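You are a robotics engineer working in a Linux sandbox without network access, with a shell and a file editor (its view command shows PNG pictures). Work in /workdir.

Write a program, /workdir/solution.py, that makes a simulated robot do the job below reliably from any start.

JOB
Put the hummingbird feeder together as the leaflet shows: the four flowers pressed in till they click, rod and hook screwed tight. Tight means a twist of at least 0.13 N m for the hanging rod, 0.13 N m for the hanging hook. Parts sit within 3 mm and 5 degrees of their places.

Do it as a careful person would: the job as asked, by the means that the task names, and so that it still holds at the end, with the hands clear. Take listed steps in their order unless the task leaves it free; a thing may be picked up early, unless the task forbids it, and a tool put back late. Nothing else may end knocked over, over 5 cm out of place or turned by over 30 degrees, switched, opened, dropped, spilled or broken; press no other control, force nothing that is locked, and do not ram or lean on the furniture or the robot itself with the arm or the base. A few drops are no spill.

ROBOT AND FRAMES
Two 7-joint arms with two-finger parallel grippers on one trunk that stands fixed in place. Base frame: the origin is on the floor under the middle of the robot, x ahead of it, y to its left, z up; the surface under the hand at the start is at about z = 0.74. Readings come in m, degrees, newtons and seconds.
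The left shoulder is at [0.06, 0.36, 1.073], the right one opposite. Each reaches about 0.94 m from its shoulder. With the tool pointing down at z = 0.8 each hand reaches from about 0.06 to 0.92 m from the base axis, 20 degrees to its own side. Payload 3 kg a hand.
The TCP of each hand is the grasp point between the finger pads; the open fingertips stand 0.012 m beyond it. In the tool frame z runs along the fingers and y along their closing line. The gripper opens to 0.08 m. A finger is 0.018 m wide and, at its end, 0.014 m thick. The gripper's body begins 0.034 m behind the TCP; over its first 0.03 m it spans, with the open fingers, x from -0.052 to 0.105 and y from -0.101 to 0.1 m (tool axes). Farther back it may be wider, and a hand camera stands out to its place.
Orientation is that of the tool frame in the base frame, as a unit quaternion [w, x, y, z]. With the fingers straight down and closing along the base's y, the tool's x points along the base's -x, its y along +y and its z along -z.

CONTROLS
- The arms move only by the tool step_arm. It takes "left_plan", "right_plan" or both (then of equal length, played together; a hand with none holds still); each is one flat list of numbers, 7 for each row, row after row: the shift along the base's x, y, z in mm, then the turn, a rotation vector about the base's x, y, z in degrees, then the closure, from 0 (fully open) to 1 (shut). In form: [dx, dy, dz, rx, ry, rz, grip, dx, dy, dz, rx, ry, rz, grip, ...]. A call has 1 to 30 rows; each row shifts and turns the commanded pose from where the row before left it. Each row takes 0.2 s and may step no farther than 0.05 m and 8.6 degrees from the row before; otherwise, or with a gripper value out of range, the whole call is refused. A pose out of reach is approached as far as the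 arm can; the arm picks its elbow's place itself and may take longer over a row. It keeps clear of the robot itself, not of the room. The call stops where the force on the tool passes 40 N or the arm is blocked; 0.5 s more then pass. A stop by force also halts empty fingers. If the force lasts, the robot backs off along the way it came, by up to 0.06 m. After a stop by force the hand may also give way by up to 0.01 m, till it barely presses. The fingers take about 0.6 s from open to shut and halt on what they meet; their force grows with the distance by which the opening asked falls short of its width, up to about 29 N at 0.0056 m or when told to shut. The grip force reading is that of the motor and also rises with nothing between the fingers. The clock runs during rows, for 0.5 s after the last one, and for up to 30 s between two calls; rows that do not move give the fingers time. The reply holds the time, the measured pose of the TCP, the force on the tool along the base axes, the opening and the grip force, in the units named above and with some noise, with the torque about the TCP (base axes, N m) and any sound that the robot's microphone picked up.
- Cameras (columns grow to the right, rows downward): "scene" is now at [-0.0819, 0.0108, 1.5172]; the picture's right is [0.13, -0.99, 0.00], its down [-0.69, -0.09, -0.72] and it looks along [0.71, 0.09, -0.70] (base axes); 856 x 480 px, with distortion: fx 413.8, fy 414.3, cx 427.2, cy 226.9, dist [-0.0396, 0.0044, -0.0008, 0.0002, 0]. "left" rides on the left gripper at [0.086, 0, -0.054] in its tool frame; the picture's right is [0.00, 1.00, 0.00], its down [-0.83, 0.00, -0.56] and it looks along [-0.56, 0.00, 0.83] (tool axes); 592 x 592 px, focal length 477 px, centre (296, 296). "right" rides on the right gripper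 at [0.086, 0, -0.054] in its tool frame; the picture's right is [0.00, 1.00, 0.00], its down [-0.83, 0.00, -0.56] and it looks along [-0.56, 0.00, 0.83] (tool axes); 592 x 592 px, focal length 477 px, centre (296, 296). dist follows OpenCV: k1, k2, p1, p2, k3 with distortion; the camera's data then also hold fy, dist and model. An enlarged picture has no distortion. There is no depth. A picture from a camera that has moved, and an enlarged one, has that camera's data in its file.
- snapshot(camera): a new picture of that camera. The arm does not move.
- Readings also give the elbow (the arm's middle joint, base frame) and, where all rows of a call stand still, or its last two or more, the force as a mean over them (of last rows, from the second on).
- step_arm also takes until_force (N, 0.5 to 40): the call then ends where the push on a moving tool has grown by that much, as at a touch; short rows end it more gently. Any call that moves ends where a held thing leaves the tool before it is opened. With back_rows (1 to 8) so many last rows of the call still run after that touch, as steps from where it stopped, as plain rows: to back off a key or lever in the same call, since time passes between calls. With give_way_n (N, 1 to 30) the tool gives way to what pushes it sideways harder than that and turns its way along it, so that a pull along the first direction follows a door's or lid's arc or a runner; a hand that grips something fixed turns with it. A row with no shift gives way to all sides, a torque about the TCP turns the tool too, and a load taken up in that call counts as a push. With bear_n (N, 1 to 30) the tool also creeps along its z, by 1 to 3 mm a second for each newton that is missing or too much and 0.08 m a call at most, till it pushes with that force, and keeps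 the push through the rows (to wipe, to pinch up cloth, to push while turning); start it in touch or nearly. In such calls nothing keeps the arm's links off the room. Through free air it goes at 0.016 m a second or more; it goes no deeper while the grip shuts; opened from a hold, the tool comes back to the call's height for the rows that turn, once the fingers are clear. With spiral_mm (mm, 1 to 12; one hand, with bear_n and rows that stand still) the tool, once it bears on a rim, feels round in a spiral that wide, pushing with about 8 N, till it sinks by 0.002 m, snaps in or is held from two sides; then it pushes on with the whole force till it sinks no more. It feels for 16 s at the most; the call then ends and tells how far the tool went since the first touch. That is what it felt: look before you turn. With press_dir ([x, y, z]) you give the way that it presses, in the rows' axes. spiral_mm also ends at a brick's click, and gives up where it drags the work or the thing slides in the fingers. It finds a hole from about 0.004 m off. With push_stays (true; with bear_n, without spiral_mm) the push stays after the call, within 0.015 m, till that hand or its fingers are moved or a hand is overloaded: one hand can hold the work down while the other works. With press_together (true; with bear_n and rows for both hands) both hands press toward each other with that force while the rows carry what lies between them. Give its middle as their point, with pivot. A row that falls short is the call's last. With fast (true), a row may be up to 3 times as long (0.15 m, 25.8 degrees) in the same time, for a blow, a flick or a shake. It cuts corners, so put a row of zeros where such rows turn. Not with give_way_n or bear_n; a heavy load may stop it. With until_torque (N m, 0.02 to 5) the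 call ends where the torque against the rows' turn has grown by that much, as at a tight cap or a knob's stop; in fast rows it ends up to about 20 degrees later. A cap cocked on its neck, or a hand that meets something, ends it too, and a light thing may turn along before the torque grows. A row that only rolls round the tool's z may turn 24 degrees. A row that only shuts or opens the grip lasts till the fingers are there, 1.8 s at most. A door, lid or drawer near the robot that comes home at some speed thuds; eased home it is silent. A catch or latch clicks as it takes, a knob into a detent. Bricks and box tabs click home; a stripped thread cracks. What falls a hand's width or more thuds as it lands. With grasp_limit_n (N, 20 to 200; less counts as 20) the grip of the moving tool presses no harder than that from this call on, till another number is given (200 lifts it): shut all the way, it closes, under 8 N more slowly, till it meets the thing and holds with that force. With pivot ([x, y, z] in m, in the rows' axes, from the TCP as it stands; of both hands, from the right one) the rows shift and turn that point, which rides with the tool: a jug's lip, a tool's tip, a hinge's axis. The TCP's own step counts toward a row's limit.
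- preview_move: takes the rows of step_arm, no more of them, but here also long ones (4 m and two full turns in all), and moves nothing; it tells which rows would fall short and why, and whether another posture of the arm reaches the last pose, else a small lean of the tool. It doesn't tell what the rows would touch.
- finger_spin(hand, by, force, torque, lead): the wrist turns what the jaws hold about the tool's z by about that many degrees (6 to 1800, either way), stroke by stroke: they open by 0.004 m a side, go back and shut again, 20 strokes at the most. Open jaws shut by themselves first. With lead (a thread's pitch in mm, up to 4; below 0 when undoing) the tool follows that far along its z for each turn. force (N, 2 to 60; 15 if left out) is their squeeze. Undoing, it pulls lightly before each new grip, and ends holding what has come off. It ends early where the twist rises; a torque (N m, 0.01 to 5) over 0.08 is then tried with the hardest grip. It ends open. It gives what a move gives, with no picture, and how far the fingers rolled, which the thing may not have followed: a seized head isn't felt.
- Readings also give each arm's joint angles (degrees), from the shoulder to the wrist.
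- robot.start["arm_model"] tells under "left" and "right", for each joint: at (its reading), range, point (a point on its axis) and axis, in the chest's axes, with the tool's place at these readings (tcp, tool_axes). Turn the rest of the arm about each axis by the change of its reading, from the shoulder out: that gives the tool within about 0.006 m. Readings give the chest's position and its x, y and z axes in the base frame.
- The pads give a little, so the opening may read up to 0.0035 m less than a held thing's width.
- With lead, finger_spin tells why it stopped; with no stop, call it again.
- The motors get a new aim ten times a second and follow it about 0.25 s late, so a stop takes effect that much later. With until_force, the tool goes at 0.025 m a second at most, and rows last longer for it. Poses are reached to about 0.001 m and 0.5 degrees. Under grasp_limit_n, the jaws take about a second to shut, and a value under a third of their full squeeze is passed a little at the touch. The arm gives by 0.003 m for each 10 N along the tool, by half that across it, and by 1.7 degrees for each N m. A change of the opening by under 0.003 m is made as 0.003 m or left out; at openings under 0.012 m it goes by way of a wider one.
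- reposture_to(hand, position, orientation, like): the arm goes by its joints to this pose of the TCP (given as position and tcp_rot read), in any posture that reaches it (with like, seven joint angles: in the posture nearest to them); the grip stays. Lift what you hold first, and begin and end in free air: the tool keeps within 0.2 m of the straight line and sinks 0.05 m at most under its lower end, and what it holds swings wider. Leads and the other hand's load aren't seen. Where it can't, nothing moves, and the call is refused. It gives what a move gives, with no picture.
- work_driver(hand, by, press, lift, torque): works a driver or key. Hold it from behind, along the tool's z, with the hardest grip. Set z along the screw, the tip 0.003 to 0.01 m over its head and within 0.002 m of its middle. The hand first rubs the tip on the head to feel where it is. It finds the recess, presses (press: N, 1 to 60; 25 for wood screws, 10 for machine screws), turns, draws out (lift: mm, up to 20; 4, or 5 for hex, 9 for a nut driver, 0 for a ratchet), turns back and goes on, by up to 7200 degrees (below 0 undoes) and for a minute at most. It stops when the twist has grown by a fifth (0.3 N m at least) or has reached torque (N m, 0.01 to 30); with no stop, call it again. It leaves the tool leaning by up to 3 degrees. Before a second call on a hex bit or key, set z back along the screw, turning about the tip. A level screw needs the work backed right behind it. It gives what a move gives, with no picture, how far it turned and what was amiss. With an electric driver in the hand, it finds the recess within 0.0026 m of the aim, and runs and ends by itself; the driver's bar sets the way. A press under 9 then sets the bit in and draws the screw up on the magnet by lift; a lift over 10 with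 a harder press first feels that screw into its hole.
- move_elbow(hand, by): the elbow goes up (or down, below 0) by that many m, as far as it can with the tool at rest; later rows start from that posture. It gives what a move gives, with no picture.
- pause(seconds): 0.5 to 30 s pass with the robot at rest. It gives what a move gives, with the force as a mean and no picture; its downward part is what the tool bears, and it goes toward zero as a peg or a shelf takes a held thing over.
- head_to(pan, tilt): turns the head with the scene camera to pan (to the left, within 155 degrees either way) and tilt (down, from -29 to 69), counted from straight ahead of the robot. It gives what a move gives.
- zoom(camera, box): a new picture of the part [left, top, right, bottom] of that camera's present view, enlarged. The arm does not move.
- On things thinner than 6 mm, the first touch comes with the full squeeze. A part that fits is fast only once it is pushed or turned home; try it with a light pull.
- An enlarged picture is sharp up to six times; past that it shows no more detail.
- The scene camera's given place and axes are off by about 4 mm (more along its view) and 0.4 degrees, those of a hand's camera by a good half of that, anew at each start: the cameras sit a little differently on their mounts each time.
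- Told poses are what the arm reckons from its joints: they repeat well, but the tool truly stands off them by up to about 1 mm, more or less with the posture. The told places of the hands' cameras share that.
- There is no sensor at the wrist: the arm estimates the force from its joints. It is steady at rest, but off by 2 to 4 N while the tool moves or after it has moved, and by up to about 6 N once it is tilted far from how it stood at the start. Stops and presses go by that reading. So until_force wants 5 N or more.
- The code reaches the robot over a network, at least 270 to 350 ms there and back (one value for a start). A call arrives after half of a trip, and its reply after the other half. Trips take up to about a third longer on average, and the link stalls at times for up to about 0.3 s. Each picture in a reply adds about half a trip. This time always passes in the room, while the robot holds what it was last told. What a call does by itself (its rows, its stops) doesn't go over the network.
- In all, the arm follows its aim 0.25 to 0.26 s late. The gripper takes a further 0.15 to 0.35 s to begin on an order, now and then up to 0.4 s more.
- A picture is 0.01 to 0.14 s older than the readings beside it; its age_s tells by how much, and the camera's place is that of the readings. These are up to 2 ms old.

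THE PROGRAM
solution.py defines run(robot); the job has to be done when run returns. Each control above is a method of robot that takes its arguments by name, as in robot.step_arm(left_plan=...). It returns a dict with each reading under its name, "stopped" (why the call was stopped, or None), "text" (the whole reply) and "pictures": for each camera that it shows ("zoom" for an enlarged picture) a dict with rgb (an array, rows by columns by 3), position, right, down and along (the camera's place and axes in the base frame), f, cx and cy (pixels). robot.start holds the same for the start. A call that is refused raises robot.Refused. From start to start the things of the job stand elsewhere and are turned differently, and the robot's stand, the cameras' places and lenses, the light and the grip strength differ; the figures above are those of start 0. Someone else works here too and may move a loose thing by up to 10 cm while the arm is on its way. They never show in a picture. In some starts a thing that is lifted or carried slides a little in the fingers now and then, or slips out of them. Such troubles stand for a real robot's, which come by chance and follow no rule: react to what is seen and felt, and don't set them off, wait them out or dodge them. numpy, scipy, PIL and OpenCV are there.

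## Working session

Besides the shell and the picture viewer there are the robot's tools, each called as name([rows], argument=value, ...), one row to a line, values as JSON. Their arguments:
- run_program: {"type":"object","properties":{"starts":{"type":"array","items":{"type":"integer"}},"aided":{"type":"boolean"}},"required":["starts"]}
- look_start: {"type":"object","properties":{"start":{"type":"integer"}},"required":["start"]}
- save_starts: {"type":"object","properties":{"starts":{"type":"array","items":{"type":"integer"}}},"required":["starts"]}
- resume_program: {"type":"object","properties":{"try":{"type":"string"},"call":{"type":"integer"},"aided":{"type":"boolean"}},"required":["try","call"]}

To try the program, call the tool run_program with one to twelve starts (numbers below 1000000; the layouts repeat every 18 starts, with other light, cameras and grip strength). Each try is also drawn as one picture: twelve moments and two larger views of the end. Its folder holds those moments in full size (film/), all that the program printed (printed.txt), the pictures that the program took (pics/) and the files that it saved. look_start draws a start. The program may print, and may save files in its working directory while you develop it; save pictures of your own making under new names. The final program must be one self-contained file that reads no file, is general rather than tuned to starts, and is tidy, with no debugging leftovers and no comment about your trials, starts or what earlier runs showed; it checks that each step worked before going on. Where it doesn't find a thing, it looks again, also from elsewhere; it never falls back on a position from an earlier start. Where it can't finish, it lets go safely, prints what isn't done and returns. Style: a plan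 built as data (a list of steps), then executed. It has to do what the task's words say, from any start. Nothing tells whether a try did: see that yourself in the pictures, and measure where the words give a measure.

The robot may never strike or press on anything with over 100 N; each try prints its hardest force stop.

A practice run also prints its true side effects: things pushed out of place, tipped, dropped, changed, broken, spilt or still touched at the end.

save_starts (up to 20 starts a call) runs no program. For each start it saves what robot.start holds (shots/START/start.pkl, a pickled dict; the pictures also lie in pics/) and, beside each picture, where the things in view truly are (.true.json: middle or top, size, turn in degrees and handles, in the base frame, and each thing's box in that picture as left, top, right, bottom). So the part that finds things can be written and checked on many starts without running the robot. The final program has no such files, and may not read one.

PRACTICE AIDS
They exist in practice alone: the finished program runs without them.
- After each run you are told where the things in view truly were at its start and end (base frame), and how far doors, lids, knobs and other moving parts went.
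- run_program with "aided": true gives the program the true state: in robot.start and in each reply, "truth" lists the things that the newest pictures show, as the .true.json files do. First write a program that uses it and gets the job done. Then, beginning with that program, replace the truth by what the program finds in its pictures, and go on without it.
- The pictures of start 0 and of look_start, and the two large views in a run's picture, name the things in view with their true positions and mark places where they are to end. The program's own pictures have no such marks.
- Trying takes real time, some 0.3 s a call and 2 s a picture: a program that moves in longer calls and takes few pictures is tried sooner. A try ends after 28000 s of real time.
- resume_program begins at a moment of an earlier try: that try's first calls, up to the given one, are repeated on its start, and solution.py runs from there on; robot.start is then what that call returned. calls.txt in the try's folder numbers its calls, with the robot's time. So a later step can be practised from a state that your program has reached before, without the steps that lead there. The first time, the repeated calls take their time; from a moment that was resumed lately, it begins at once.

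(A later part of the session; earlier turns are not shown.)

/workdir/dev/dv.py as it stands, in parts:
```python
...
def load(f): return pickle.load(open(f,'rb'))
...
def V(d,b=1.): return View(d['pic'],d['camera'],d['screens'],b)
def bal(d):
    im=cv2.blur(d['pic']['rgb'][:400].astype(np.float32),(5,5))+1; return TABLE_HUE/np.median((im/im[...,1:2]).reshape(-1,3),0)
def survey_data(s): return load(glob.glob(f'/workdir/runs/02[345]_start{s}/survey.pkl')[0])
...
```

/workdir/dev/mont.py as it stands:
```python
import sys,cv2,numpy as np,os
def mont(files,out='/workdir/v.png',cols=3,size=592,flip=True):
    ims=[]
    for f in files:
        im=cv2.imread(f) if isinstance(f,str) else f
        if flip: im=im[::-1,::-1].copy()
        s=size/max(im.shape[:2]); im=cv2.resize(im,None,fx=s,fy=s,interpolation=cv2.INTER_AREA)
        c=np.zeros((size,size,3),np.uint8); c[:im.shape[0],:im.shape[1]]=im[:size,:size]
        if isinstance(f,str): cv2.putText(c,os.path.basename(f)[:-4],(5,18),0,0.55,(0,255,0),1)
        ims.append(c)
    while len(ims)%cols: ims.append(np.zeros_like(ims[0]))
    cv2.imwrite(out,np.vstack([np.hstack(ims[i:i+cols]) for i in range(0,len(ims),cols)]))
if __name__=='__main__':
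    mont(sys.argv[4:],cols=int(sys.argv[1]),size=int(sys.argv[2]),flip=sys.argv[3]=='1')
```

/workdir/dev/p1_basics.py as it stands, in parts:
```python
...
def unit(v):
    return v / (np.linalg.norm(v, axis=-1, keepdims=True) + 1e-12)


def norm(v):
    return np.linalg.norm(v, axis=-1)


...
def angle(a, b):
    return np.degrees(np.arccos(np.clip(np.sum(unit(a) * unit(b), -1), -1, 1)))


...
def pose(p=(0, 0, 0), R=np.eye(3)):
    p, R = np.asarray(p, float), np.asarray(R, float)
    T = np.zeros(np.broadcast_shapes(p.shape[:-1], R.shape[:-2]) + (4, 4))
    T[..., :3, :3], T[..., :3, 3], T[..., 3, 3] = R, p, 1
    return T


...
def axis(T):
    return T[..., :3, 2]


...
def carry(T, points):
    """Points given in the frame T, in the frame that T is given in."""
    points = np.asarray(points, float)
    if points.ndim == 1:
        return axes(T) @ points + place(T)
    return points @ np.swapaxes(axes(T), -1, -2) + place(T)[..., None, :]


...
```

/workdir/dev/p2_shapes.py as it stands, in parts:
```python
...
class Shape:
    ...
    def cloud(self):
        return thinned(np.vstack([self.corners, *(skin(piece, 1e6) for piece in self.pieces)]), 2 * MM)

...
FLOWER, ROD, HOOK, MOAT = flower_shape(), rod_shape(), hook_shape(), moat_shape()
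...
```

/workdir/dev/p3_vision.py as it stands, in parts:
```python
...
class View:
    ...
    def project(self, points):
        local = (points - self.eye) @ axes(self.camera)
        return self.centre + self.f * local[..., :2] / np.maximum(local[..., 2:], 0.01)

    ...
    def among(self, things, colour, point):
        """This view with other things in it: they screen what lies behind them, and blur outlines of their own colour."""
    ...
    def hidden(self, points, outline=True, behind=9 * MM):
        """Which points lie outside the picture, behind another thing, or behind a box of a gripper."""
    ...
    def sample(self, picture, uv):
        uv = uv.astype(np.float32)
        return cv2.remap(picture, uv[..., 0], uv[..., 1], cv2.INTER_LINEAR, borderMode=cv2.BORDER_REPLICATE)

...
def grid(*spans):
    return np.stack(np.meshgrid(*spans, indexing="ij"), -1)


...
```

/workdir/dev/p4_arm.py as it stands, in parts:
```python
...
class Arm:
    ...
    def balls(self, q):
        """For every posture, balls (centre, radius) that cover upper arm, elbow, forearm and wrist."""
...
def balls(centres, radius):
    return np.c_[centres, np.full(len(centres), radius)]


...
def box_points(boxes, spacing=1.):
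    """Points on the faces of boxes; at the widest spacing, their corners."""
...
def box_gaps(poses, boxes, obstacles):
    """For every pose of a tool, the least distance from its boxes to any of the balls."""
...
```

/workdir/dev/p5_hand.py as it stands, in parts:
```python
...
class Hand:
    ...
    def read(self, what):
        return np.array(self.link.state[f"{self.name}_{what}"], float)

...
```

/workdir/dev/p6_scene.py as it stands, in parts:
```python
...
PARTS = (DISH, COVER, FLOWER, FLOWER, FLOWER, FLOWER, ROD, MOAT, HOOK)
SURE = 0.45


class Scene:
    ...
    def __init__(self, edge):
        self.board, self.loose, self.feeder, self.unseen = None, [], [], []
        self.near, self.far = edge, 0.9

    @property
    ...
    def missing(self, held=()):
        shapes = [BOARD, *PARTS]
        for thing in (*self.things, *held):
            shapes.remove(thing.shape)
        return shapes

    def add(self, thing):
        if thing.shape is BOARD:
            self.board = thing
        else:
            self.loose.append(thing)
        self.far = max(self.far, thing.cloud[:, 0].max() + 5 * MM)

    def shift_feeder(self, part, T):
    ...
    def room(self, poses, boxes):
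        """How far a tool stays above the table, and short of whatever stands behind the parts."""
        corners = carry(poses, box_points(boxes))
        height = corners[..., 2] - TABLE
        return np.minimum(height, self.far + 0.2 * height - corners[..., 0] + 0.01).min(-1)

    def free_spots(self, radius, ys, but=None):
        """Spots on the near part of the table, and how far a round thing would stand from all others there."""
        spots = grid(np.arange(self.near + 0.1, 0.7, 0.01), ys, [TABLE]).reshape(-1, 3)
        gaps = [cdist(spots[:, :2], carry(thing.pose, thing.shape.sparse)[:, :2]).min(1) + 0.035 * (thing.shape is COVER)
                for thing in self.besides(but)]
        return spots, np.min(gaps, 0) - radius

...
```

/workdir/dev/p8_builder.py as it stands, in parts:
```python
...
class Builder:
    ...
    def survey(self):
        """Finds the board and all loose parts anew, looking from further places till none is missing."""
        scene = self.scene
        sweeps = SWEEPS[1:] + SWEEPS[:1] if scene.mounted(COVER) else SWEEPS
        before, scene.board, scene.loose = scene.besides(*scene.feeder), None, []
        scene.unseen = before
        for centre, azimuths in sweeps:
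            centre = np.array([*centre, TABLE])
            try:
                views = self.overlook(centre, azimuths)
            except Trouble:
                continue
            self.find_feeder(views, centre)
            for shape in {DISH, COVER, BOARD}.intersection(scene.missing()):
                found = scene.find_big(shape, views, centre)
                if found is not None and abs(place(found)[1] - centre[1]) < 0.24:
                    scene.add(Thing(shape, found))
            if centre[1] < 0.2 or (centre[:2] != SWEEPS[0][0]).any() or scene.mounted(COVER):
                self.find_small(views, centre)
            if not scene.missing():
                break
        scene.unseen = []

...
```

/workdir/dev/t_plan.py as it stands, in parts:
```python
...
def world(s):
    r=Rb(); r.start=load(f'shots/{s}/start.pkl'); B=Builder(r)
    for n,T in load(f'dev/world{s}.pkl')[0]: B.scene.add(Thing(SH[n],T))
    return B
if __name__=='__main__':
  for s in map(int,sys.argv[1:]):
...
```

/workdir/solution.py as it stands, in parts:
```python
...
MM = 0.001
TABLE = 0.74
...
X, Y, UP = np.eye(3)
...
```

View /workdir/v.png

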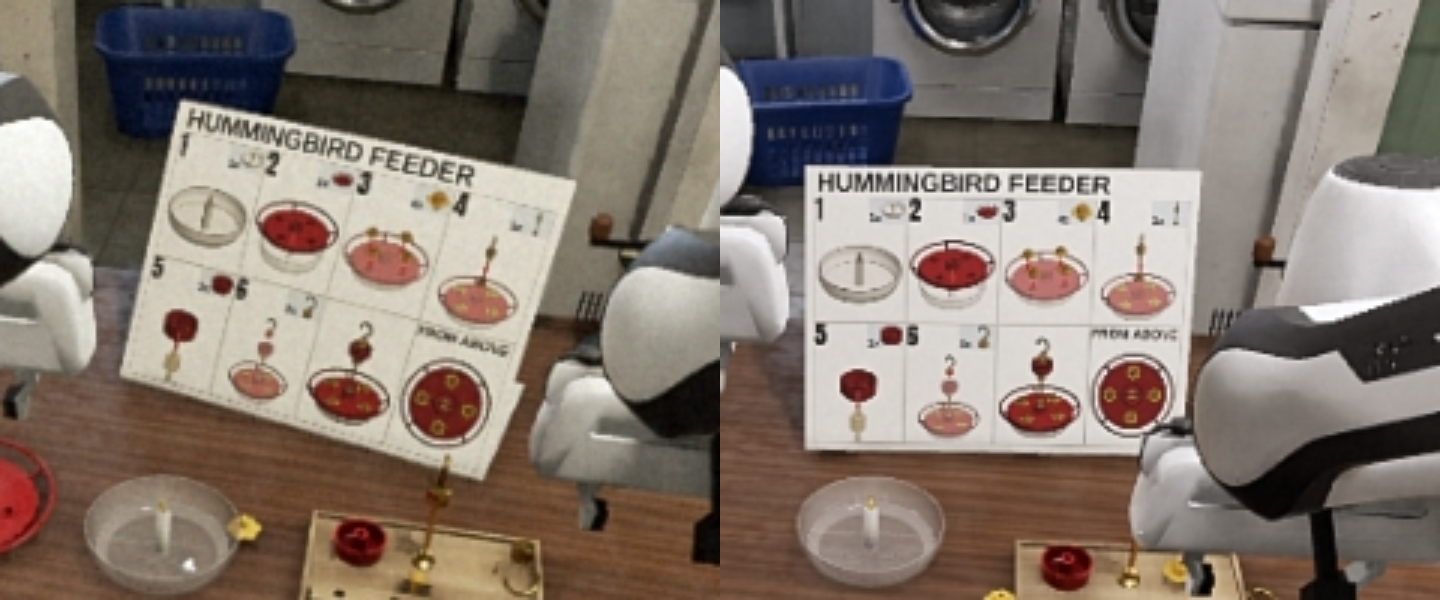

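```bash
cd /workdir; cat > dev/t3.py <<'E'
exec(open('/workdir/dev/dv.py').read())
p=load('shots/3/start.pkl')['pictures']['scene']
uv=np.array([(120,375),(484,480),(180,100),(575,180)])/3+[380,30]
n=cv2.undistortPoints(uv[:,None],np.array([[p['f'],0,p['cx']],[0,p['fy'],p['cy']],[0,0,1]]),np.array(p['dist']))[:,0]
d=n[:,:1]*p['right']+n[:,1:]*p['down']+p['along']; o=np.array(p['position'])
b=o+d[:2]*((TABLE-o[2])/d[:2,2:]); e=unit(b[1]-b[0]); print(b)
for i in (0,1):
    t=((b[i]-o)@e)/(d[2+i]@e); print(o+t*d[2+i]-b[i])
print(pose(R=np.eye(3)).shape)
E
python3 dev/t3.py
python3 - <<'E'
p='/workdir/dev/p6_scene.py'; s=open(p).read()
s=s.replace("SURE = 0.45\n","SURE = 0.45\nBACK = grid(np.arange(0.89, 1.06, 0.005), np.arange(-0.5, 0.7, 0.005), [TABLE])[:, :, 0]\n")
s=s.replace("        self.near, self.far = edge, 0.9\n","        self.near, self.bare = edge, np.zeros(BACK.shape[:2], bool)\n")
s=s.replace("        self.far = max(self.far, thing.cloud[:, 0].max() + 5 * MM)\n",'''
    def note_bare(self, views):
        """Notes where the table behind the parts shows bare; elsewhere something may stand on it."""
        for view in views:
            colour = view.sample(cv2.blur(view.rgb, (5, 5)), view.project(BACK)) + 4
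            table = norm(np.log(colour / colour[..., 1:2] / TABLE_HUE)) < 0.24
            spots = BACK.reshape(-1, 3)
            seen = ~view.hidden(spots)
            parts = view.among(self.things, None, BACK.mean((0, 1))).hidden(spots, behind=0) & seen
            self.bare |= ndimage.median_filter((seen & table.ravel() | parts).reshape(table.shape), 5)
''')
a=s.index("        corners = carry(poses, box_points(boxes))"); b=s.index("    def free_spots")
s=s[:a]+'''        x, y, z = np.moveaxis(carry(poses, box_points(boxes, 0.08)), -1, 0)
        free = ndimage.minimum_filter(np.cumprod(self.bare, 0).sum(0), 9)
        far = np.interp(y, BACK[0, :, 1], BACK[0, 0, 0] + 0.005 * free)
        return np.minimum(z - TABLE, far + 0.3 * (z - TABLE) - x).min(-1)

'''+s[b:]
open(p,'w').write(s)
p='/workdir/dev/p8_builder.py'; s=open(p).read()
s=s.replace("            if not scene.missing():\n                break","            scene.note_bare(views)\n            if not scene.missing():\n                break")
open(p,'w').write(s)
p='/workdir/dev/t_plan.py'; s=open(p).read()
s=s.replace("    return B\n","    SS=survey_data(s); b=[bal(w) for w in SS[0]['wide']]\n    for S in SS: B.scene.note_bare([V(w,k) for w,k in zip(S['wide'],b)])\n    return B\n")
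open(p,'w').write(s)
E
cat > dev/t3.py <<'E'
exec(open('/workdir/dev/t_plan.py').read().split("if __name__")[0])
for s in range(18):
    B=world(s); sc=B.scene
    free = ndimage.minimum_filter(np.cumprod(sc.bare, 0).sum(0), 9); print(s,(89+.5*free[20::10]).round().astype(int))
B=world(11); hold=HOLDS[HOOK][1]; t=[t for t in B.scene.loose if t.shape is HOOK][0]
for i,G in enumerate(hold.grips):
    if i%4==0 and angle(axis(t.pose@G),-UP)<28:
        f=balls(carry(G,box_points(hold.boxes,.005)),0); h=HOLDS[HOOK][0]
        print(i,angle(axis(t.pose@G),-UP).round(),axis(G).round(2),box_gaps(h.grips,h.boxes,f))
E
python3 dev/t3.py
```

```text
[[ 1.0329  0.2596  0.74  ]
 [ 0.9186 -0.1545  0.74  ]]
[ 0.1447 -0.04    0.2662]
[ 0.1125 -0.0311  0.281 ]
(4, 4)
0 [106 106 106 106  97  96  96  96  96  96  96  95  95  96 106 106 106  89  89  89  89  90]
1 [106 106 106 106 106 106  94  94  94  96  96  98  98 100 100 106 106  89  89  89  89  89]
2 [ 89 100 106 106 106 106 106 106 106 106 106  98  98  97  96  96  96  95  94  94  89  89]
3 [ 98 106 106 106 102  92  92  94  94  96  98  98 100 101 106 106 106 106  89  89  89  89]
4 [106 106 106 106 100  94  95  96  97  98 100 100 102 103 106 106 106  89  89  89  89  89]
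5 [106 106 106 106 106 106  96  96  96  96  96  95  95  95  95  99 106 106  89  89  89  89]
6 [106 106 101  96  96  96  96  97  97  98  98  98 106 106 106 106 106  89  89  89  89  90]
7 [106 106 106 106 106 100  99  98  98  98  97  96  96  95  95 106 106 106  89  89  89  89]
8 [106 106 106 106 106 106  96  96  96  96  97  98  98  98  99 106 106 106  89  89  89  89]
9 [106 106 106 106 106 106 102 100 100  99  98  97  96  96  95 100 106  89  89  89  89  90]
10 [106 106 106 106 106 106 106 102  93  94  94  94  96  96  97  98  98 105  89  89  89  89]
11 [ 99 106 106 106 106 106 106  95  95  96  96  96  96  96  96  96 101 106  89  89  89  89]
12 [ 89 106 106 106 106 106 106 106 106  98  98  97  96  96  96  94  94  94  96  89  89  89]
13 [106 106 106 106 106 106 106 106 102  96  96  97  98  98  98  98  98  98  89  89  89  89]
14 [ 89 106 106 106 106 106 101 102 102 102 103 104 104 104 104 106 106 106 106  89  89  89]
15 [106 106 106 106 106 106 106 100 100  99  98  98  98  97  96  96 106 106  89  89  89  89]
16 [106 106 106 106 106 106 106 106  97  97  98  98  98  98  98  98  98 100  89  89  89  89]
17 [106 106 102  99  99  98  98  98  98  98  97  97 106 106 106 106  89  89  89  89  90  94]
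100 22.0 [-0.34 -0.94 -0.  ] [0.0134 0.0134]
104 13.0 [-0.17 -0.98 -0.  ] [0.0136 0.0136]
108 6.0 [-0. -1. -0.] [0.015 0.015]
112 10.0 [ 0.17 -0.98 -0.  ] [0.0136 0.0136]
116 19.0 [ 0.34 -0.94 -0.  ] [0.0134 0.0134]
244 22.0 [-0.34 -0.93 -0.17] [0.0039 0.0039]
248 12.0 [-0.17 -0.97 -0.17] [0.004 0.004]
252 4.0 [-0.   -0.98 -0.17] [0.0054 0.0054]
256 9.0 [ 0.17 -0.97 -0.17] [0.004 0.004]
260 19.0 [ 0.34 -0.93 -0.17] [0.0039 0.0039]
388 25.0 [-0.32 -0.88 -0.34] [0. 0.]
392 18.0 [-0.16 -0.93 -0.34] [0. 0.]
396 14.0 [-0.   -0.94 -0.34] [0. 0.]
400 16.0 [ 0.16 -0.93 -0.34] [0. 0.]
404 23.0 [ 0.32 -0.88 -0.34] [0. 0.]
536 26.0 [-0.15 -0.85 -0.5 ] [0. 0.]
540 24.0 [-0.   -0.87 -0.5 ] [0. 0.]
544 25.0 [ 0.15 -0.85 -0.5 ] [0. 0.]
```

```bash
cd /workdir/dev; ls -la; wc -l p[1-8]_*.py; cat mk.sh; cat p1_*.py p2_*.py
```

```text
total 13104
drwxr-xr-x 3 agent agent    4096 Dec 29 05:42 .
drwxr-xr-x 8 agent agent    4096 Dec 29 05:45 ..
-rw-r--r-- 1 agent agent     488 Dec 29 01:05 M.pkl
-rw-r--r-- 1 agent agent     454 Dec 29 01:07 M2.pkl
-rw-r--r-- 1 agent agent     288 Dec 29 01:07 ML.pkl
-rw-r--r-- 1 agent agent    3389 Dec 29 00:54 base.py
-rw-r--r-- 1 agent agent  466987 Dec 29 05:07 col.pkl
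-rw-r--r-- 1 agent agent    2718 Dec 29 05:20 dimfit.py
-rw-r--r-- 1 agent agent    3414 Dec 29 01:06 dims.py
-rw-r--r-- 1 agent agent    1589 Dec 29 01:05 dims2.py
-rw-r--r-- 1 agent agent    2468 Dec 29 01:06 dims3.py
-rw-r--r-- 1 agent agent    1544 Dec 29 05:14 dv.py
-rw-r--r-- 1 agent agent     602 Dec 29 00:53 feat.py
-rw-r--r-- 1 agent agent    3741 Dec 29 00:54 kin.py
-rwxr-xr-x 1 agent agent     115 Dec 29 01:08 mk.sh
-rw-r--r-- 1 agent agent     786 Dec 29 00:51 mont.py
-rw-r--r-- 1 agent agent    1461 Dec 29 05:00 mounts.pkl
drwxr-xr-x 2 agent agent    4096 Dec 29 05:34 old
-rw-r--r-- 1 agent agent    2736 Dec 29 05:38 p1_basics.py
-rw-r--r-- 1 agent agent    5766 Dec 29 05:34 p2_shapes.py
-rw-r--r-- 1 agent agent   18061 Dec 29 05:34 p3_vision.py
-rw-r--r-- 1 agent agent    6317 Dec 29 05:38 p4_arm.py
-rw-r--r-- 1 agent agent    7795 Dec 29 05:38 p5_hand.py
-rw-r--r-- 1 agent agent    4702 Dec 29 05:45 p6_scene.py
-rw-r--r-- 1 agent agent   12799 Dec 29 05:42 p7_planner.py
-rw-r--r-- 1 agent agent   25137 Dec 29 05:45 p8_builder.py
-rw-r--r-- 1 agent agent    1824 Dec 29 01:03 rect.py
-rw-r--r-- 1 agent agent    1826 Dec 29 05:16 t.py
-rw-r--r-- 1 agent agent     756 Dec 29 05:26 t2.py
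-rw-r--r-- 1 agent agent     571 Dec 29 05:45 t3.py
-rw-r--r-- 1 agent agent    1472 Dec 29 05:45 t_plan.py
-rw-r--r-- 1 agent agent    1778 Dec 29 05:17 t_survey.py
-rw-r--r-- 1 agent agent 4207602 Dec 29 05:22 world0.pkl
-rw-r--r-- 1 agent agent    1804 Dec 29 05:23 world1.pkl
-rw-r--r-- 1 agent agent    1804 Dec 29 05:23 world10.pkl
-rw-r--r-- 1 agent agent    1804 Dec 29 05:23 world11.pkl
-rw-r--r-- 1 agent agent 2104722 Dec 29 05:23 world12.pkl
-rw-r--r-- 1 agent agent 2104722 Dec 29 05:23 world13.pkl
-rw-r--r-- 1 agent agent    1804 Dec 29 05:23 world14.pkl
-rw-r--r-- 1 agent agent    1804 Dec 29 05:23 world15.pkl
-rw-r--r-- 1 agent agent    1804 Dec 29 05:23 world16.pkl
-rw-r--r-- 1 agent agent    1804 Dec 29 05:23 world17.pkl
-rw-r--r-- 1 agent agent    1804 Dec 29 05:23 world2.pkl
-rw-r--r-- 1 agent agent    1804 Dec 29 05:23 world3.pkl
-rw-r--r-- 1 agent agent    1804 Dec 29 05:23 world4.pkl
-rw-r--r-- 1 agent agent    1804 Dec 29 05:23 world5.pkl
-rw-r--r-- 1 agent agent 2104722 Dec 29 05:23 world6.pkl
-rw-r--r-- 1 agent agent    1804 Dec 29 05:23 world7.pkl
-rw-r--r-- 1 agent agent    1804 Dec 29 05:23 world8.pkl
-rw-r--r-- 1 agent agent 2104722 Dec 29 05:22 world9.pkl
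-rw-r--r-- 1 agent agent    3384 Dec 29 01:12 x1.py
-rw-r--r-- 1 agent agent    2674 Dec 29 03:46 x10.py
-rw-r--r-- 1 agent agent    3927 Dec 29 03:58 x11.py
-rw-r--r-- 1 agent agent    2327 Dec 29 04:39 x12.py
-rw-r--r-- 1 agent agent    2309 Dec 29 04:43 x13.py
-rw-r--r-- 1 agent agent    1156 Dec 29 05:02 x14.py
-rw-r--r-- 1 agent agent     962 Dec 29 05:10 x15.py
-rw-r--r-- 1 agent agent    3969 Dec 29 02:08 x2.py
-rw-r--r-- 1 agent agent    1736 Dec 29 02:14 x3.py
-rw-r--r-- 1 agent agent     960 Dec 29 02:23 x4.py
-rw-r--r-- 1 agent agent     645 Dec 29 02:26 x5.py
-rw-r--r-- 1 agent agent    1011 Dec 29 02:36 x6.py
-rw-r--r-- 1 agent agent    1035 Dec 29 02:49 x7.py
-rw-r--r-- 1 agent agent    1366 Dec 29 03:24 x8.py
-rw-r--r-- 1 agent agent    1258 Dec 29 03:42 x9.py
-rw-r--r-- 1 agent agent    2118 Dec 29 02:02 x_common.py
  114 p1_basics.py
  133 p2_shapes.py
  355 p3_vision.py
  124 p4_arm.py
  174 p5_hand.py
   96 p6_scene.py
  206 p7_planner.py
  506 p8_builder.py
 1708 total
#!/bin/bash
cd /workdir; cat dev/p[1-5]_*.py dev/x_common.py "$@" > solution.py; python3 -m py_compile solution.py
"""Assembles the hummingbird feeder: dish, cover, four flowers, rod, ant moat, hook."""
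import copy
from collections import namedtuple
from functools import cached_property

import cv2
import numpy as np
from scipy import ndimage
from scipy.spatial import ConvexHull
from scipy.spatial.distance import cdist
from scipy.spatial.transform import Rotation as Rot

MM = 0.001
TABLE = 0.74
HANDS = ("left", "right")
X, Y, UP = np.eye(3)
DOWN = np.diag([-1., 1., -1.])


class Trouble(Exception):
    """A step did not work out."""


class Refusal(Trouble):
    """The robot did not accept a call."""


# ---------------------------------------------------------------- poses

def unit(v):
    return v / (np.linalg.norm(v, axis=-1, keepdims=True) + 1e-12)


def norm(v):
    return np.linalg.norm(v, axis=-1)


def turn(axis, degrees):
    return Rot.from_rotvec(np.multiply.outer(np.radians(degrees), axis)).as_matrix()


def angle(a, b):
    return np.degrees(np.arccos(np.clip(np.sum(unit(a) * unit(b), -1), -1, 1)))


def heading(v):
    return np.degrees(np.arctan2(v[..., 1], v[..., 0]))


def wrapped(degrees, period=360):
    return (degrees + period / 2) % period - period / 2


def swing(a, b):
    """The shortest turn that brings direction a onto b."""
    axis = np.cross(a, b)
    return turn(unit(axis if norm(axis) > 1e-9 else np.cross(a, [.6, .8, .01])), angle(a, b))


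def pose(p=(0, 0, 0), R=np.eye(3)):
    p, R = np.asarray(p, float), np.asarray(R, float)
    T = np.zeros(np.broadcast_shapes(p.shape[:-1], R.shape[:-2]) + (4, 4))
    T[..., :3, :3], T[..., :3, 3], T[..., 3, 3] = R, p, 1
    return T


def place(T):
    return T[..., :3, 3]


def axes(T):
    return T[..., :3, :3]


def axis(T):
    return T[..., :3, 2]


def inverse(T):
    return np.linalg.inv(T)


def carry(T, points):
    """Points given in the frame T, in the frame that T is given in."""
    points = np.asarray(points, float)
    if points.ndim == 1:
        return axes(T) @ points + place(T)
    return points @ np.swapaxes(axes(T), -1, -2) + place(T)[..., None, :]


def shifted(T, by):
    return pose(place(T) + by, axes(T))


def turned(T, R, about):
    return pose(about + (R @ (place(T) - about)[..., None])[..., 0], R @ axes(T))


def upright(T):
    return pose(place(T), swing(axis(T), UP) @ axes(T))


def difference(a, b):
    """The shift (m) and the turn (rotation vector, degrees) from pose a to pose b."""
    return place(b) - place(a), Rot.from_matrix(axes(b) @ np.swapaxes(axes(a), -1, -2)).as_rotvec(degrees=True)


def skew(v):
    v = np.asarray(v, float)
    k = np.zeros(v.shape[:-1] + (3, 3))
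    k[..., 0, 1], k[..., 0, 2], k[..., 1, 2] = -v[..., 2], v[..., 1], -v[..., 0]
    return k - np.swapaxes(k, -1, -2)


# ---------------------------------------------------------------- the parts, in mm, each standing on its own z axis

def circle(radius, z, centre=(0, 0), n=32):
    a = np.linspace(0, 2 * np.pi, n, endpoint=False)
    return np.c_[centre[0] + radius * np.cos(a), centre[1] + radius * np.sin(a), np.full(n, float(z))]


def lathe(*profile, centre=(0, 0), n=32):
    """A convex body of revolution from (radius, height) pairs."""
    return np.vstack([circle(r, z, centre, n) for r, z in profile])


def block(x, y, z):
    return np.array([(a, b, c) for a in x for b in y for c in z], float)


def wire(path, radius):
    """Convex pieces of a round wire along a path."""
    path = np.asarray(path, float)
    along = unit(np.gradient(path, axis=0))
    rings = [p + circle(radius, 0, n=10) @ swing(UP, t).T for p, t in zip(path, along)]
    return [np.vstack(pair) for pair in zip(rings, rings[1:])]


def around(points, count):
    return [np.asarray(points, float) @ turn(UP, a).T for a in np.arange(count) * 360 / count]


def hole(radius, z, centre=(0, 0), feature="dark"):
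    """The rim of a hole as a mark: points, outward directions, the way they face, feature."""
    return circle(radius, z, centre, 40), circle(1, 0, n=40), UP, feature


def line(start, end, outward, feature):
    return np.linspace(start, end, 24), np.tile(outward, (24, 1)), None, feature


def skin(piece, density):
    """Points strewn over the surface of a convex piece, `density` to the square metre."""
    faces = piece[ConvexHull(piece).simplices]
    areas = norm(np.cross(faces[:, 1] - faces[:, 0], faces[:, 2] - faces[:, 0])) / 2
    chance = np.random.default_rng(0)
    picked = chance.choice(len(faces), int(areas.sum() * density) + 1, p=areas / areas.sum())
    return np.einsum("nk,nkj->nj", chance.dirichlet((1, 1, 1), len(picked)), faces[picked])


def thinned(points, spacing):
    return points[np.unique(np.round(points / spacing), axis=0, return_index=True)[1]]


class Shape:
    """Convex pieces that make up the outline, plus marks: further edges at which a feature drops.

    `repeat` is the turn about its axis after which it looks the same (0: any).
    """

    def __init__(self, name, colour, repeat, pieces, marks=()):
        self.name, self.colour, self.repeat = name, colour, repeat
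        self.pieces = [np.asarray(p, float) * MM for p in pieces]
        self.marks = [(points * MM, *rest) for points, *rest in marks]
        self.corners = np.vstack(self.pieces or [mark[0] for mark in self.marks])
        self.height = self.corners[:, 2].max()
        self.middle = UP * self.height / 2
        self.radius = norm(self.corners - self.middle).max()

    @cached_property
    def cloud(self):
        return thinned(np.vstack([self.corners, *(skin(piece, 1e6) for piece in self.pieces)]), 2 * MM)

    @cached_property
    def sparse(self):
        return thinned(self.cloud, 8 * MM)


def flower_shape():
    petal = np.vstack([circle(7.9, 12.8, (8.7, 0), 20), circle(2, 11, (6, 0), 8)])
    return Shape("flower", "yellow", 60, [lathe((8, 8.7), (8, 21.7), (6.7, 23)),
                                          lathe((3.55, 0), (4.4, 1.5), (4.4, 8.7)), *around(petal, 6)], [hole(3, 23)])


def rod_shape():
    return Shape("rod", "yellow", 0, [lathe((10.85, 0), (10.85, 2.7), (6.4, 5.6)), lathe((6.4, 5.6), (6.4, 14.5), (2.7, 19)),
                                      lathe((2.7, 19), (2.7, 127.8), (2, 129)),
                                      lathe((9.3, 75.9), (10.3, 76.9), (10.3, 93.1), (9.3, 94.1))])


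def hook_shape():
    a = np.radians(np.linspace(-49, 172, 11))
    loop = np.c_[15 * np.cos(a), 0 * a, 43 + 15 * np.sin(a)]
    path = [(0, 0, 18), (0, 0, 24), *loop, (loop[-1, 0], 0, 40.4)]
    return Shape("hook", "yellow", 360, [lathe((9.9, 0), (10.9, 1), (10.9, 13), (9.9, 14), (2.5, 18)), *wire(path, 2)])


def moat_shape():
    return Shape("moat", "red", 0, [lathe((21.2, 0), (23.65, 2.15), (25.15, 21), n=48), lathe((6.5, 0), (6.5, 24))],
                 [hole(3.5, 24), hole(22.85, 21)])


def cover_shape():
    perch = circle(93, 17, n=48)
    spokes = around(wire([(74, 0, 7.1), (93, 0, 17)], 1.8)[0] @ turn(UP, 45).T, 4)
    return Shape("cover", "red", 90, [lathe((78, 0), (78, 7.5), (14.5, 14), n=64), lathe((14.5, 12), (14.5, 23), (13.5, 24)),
                                      *wire(np.vstack([perch, perch[:1]]), 2.45), *spokes],
                 [hole(4.55, 10.1, centre, "dull") for centre in around((51.9, 0, 0), 4)])


def dish_shape():
    return Shape("dish", "pale", 0, [lathe((55, 0), (71, 14), (74.1, 34), n=64), lathe((6.75, 0), (6.75, 52), (4.75, 54)),
                                     lathe((2.9, 54), (2.9, 64))])


def board_shape():
    rims = [*around(block((-110, 110), (75, 80), (0, 14)), 2), *around(block((105, 110), (-80, 80), (0, 14)), 2)]
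    pins = [lathe((2.3, 8), (2.3, top), centre=(x, 32), n=8) for x, top in ((-62, 26), (0, 20), (68, 20))]
    return Shape("board", "wood", 360, [block((-110, 110), (-80, 80), (0, 8)), *rims, block((-100, 100), (-50, -26), (8, 21)), *pins],
                 [hole(4.8, 21, (x, -38)) for x in (-75, -25, 25, 75)])


def pads_shape(opening):
    marks = []
    for side in (-1, 1):
        def at(x, y, z):
            return x, side * (opening / MM / 2 + y), z
        marks += [line(at(7.5, 2, 10.5), at(7.5, 8, 10.5), UP, "pad"), line(at(-9, 2, -5.1), at(-9, 6, -5.1), -X, "pad"),
                  line(at(8.6, 9.3, -4), at(8.6, 9.3, 8), side * Y, "dark"),
                  line(at(7, 8.25, -5.1), at(-7, 8.25, -5.1), side * Y, "dark")]
    return Shape("pads", None, 360, [], marks)


FLOWER, ROD, HOOK, MOAT = flower_shape(), rod_shape(), hook_shape(), moat_shape()
COVER, DISH, BOARD = cover_shape(), dish_shape(), board_shape()
```

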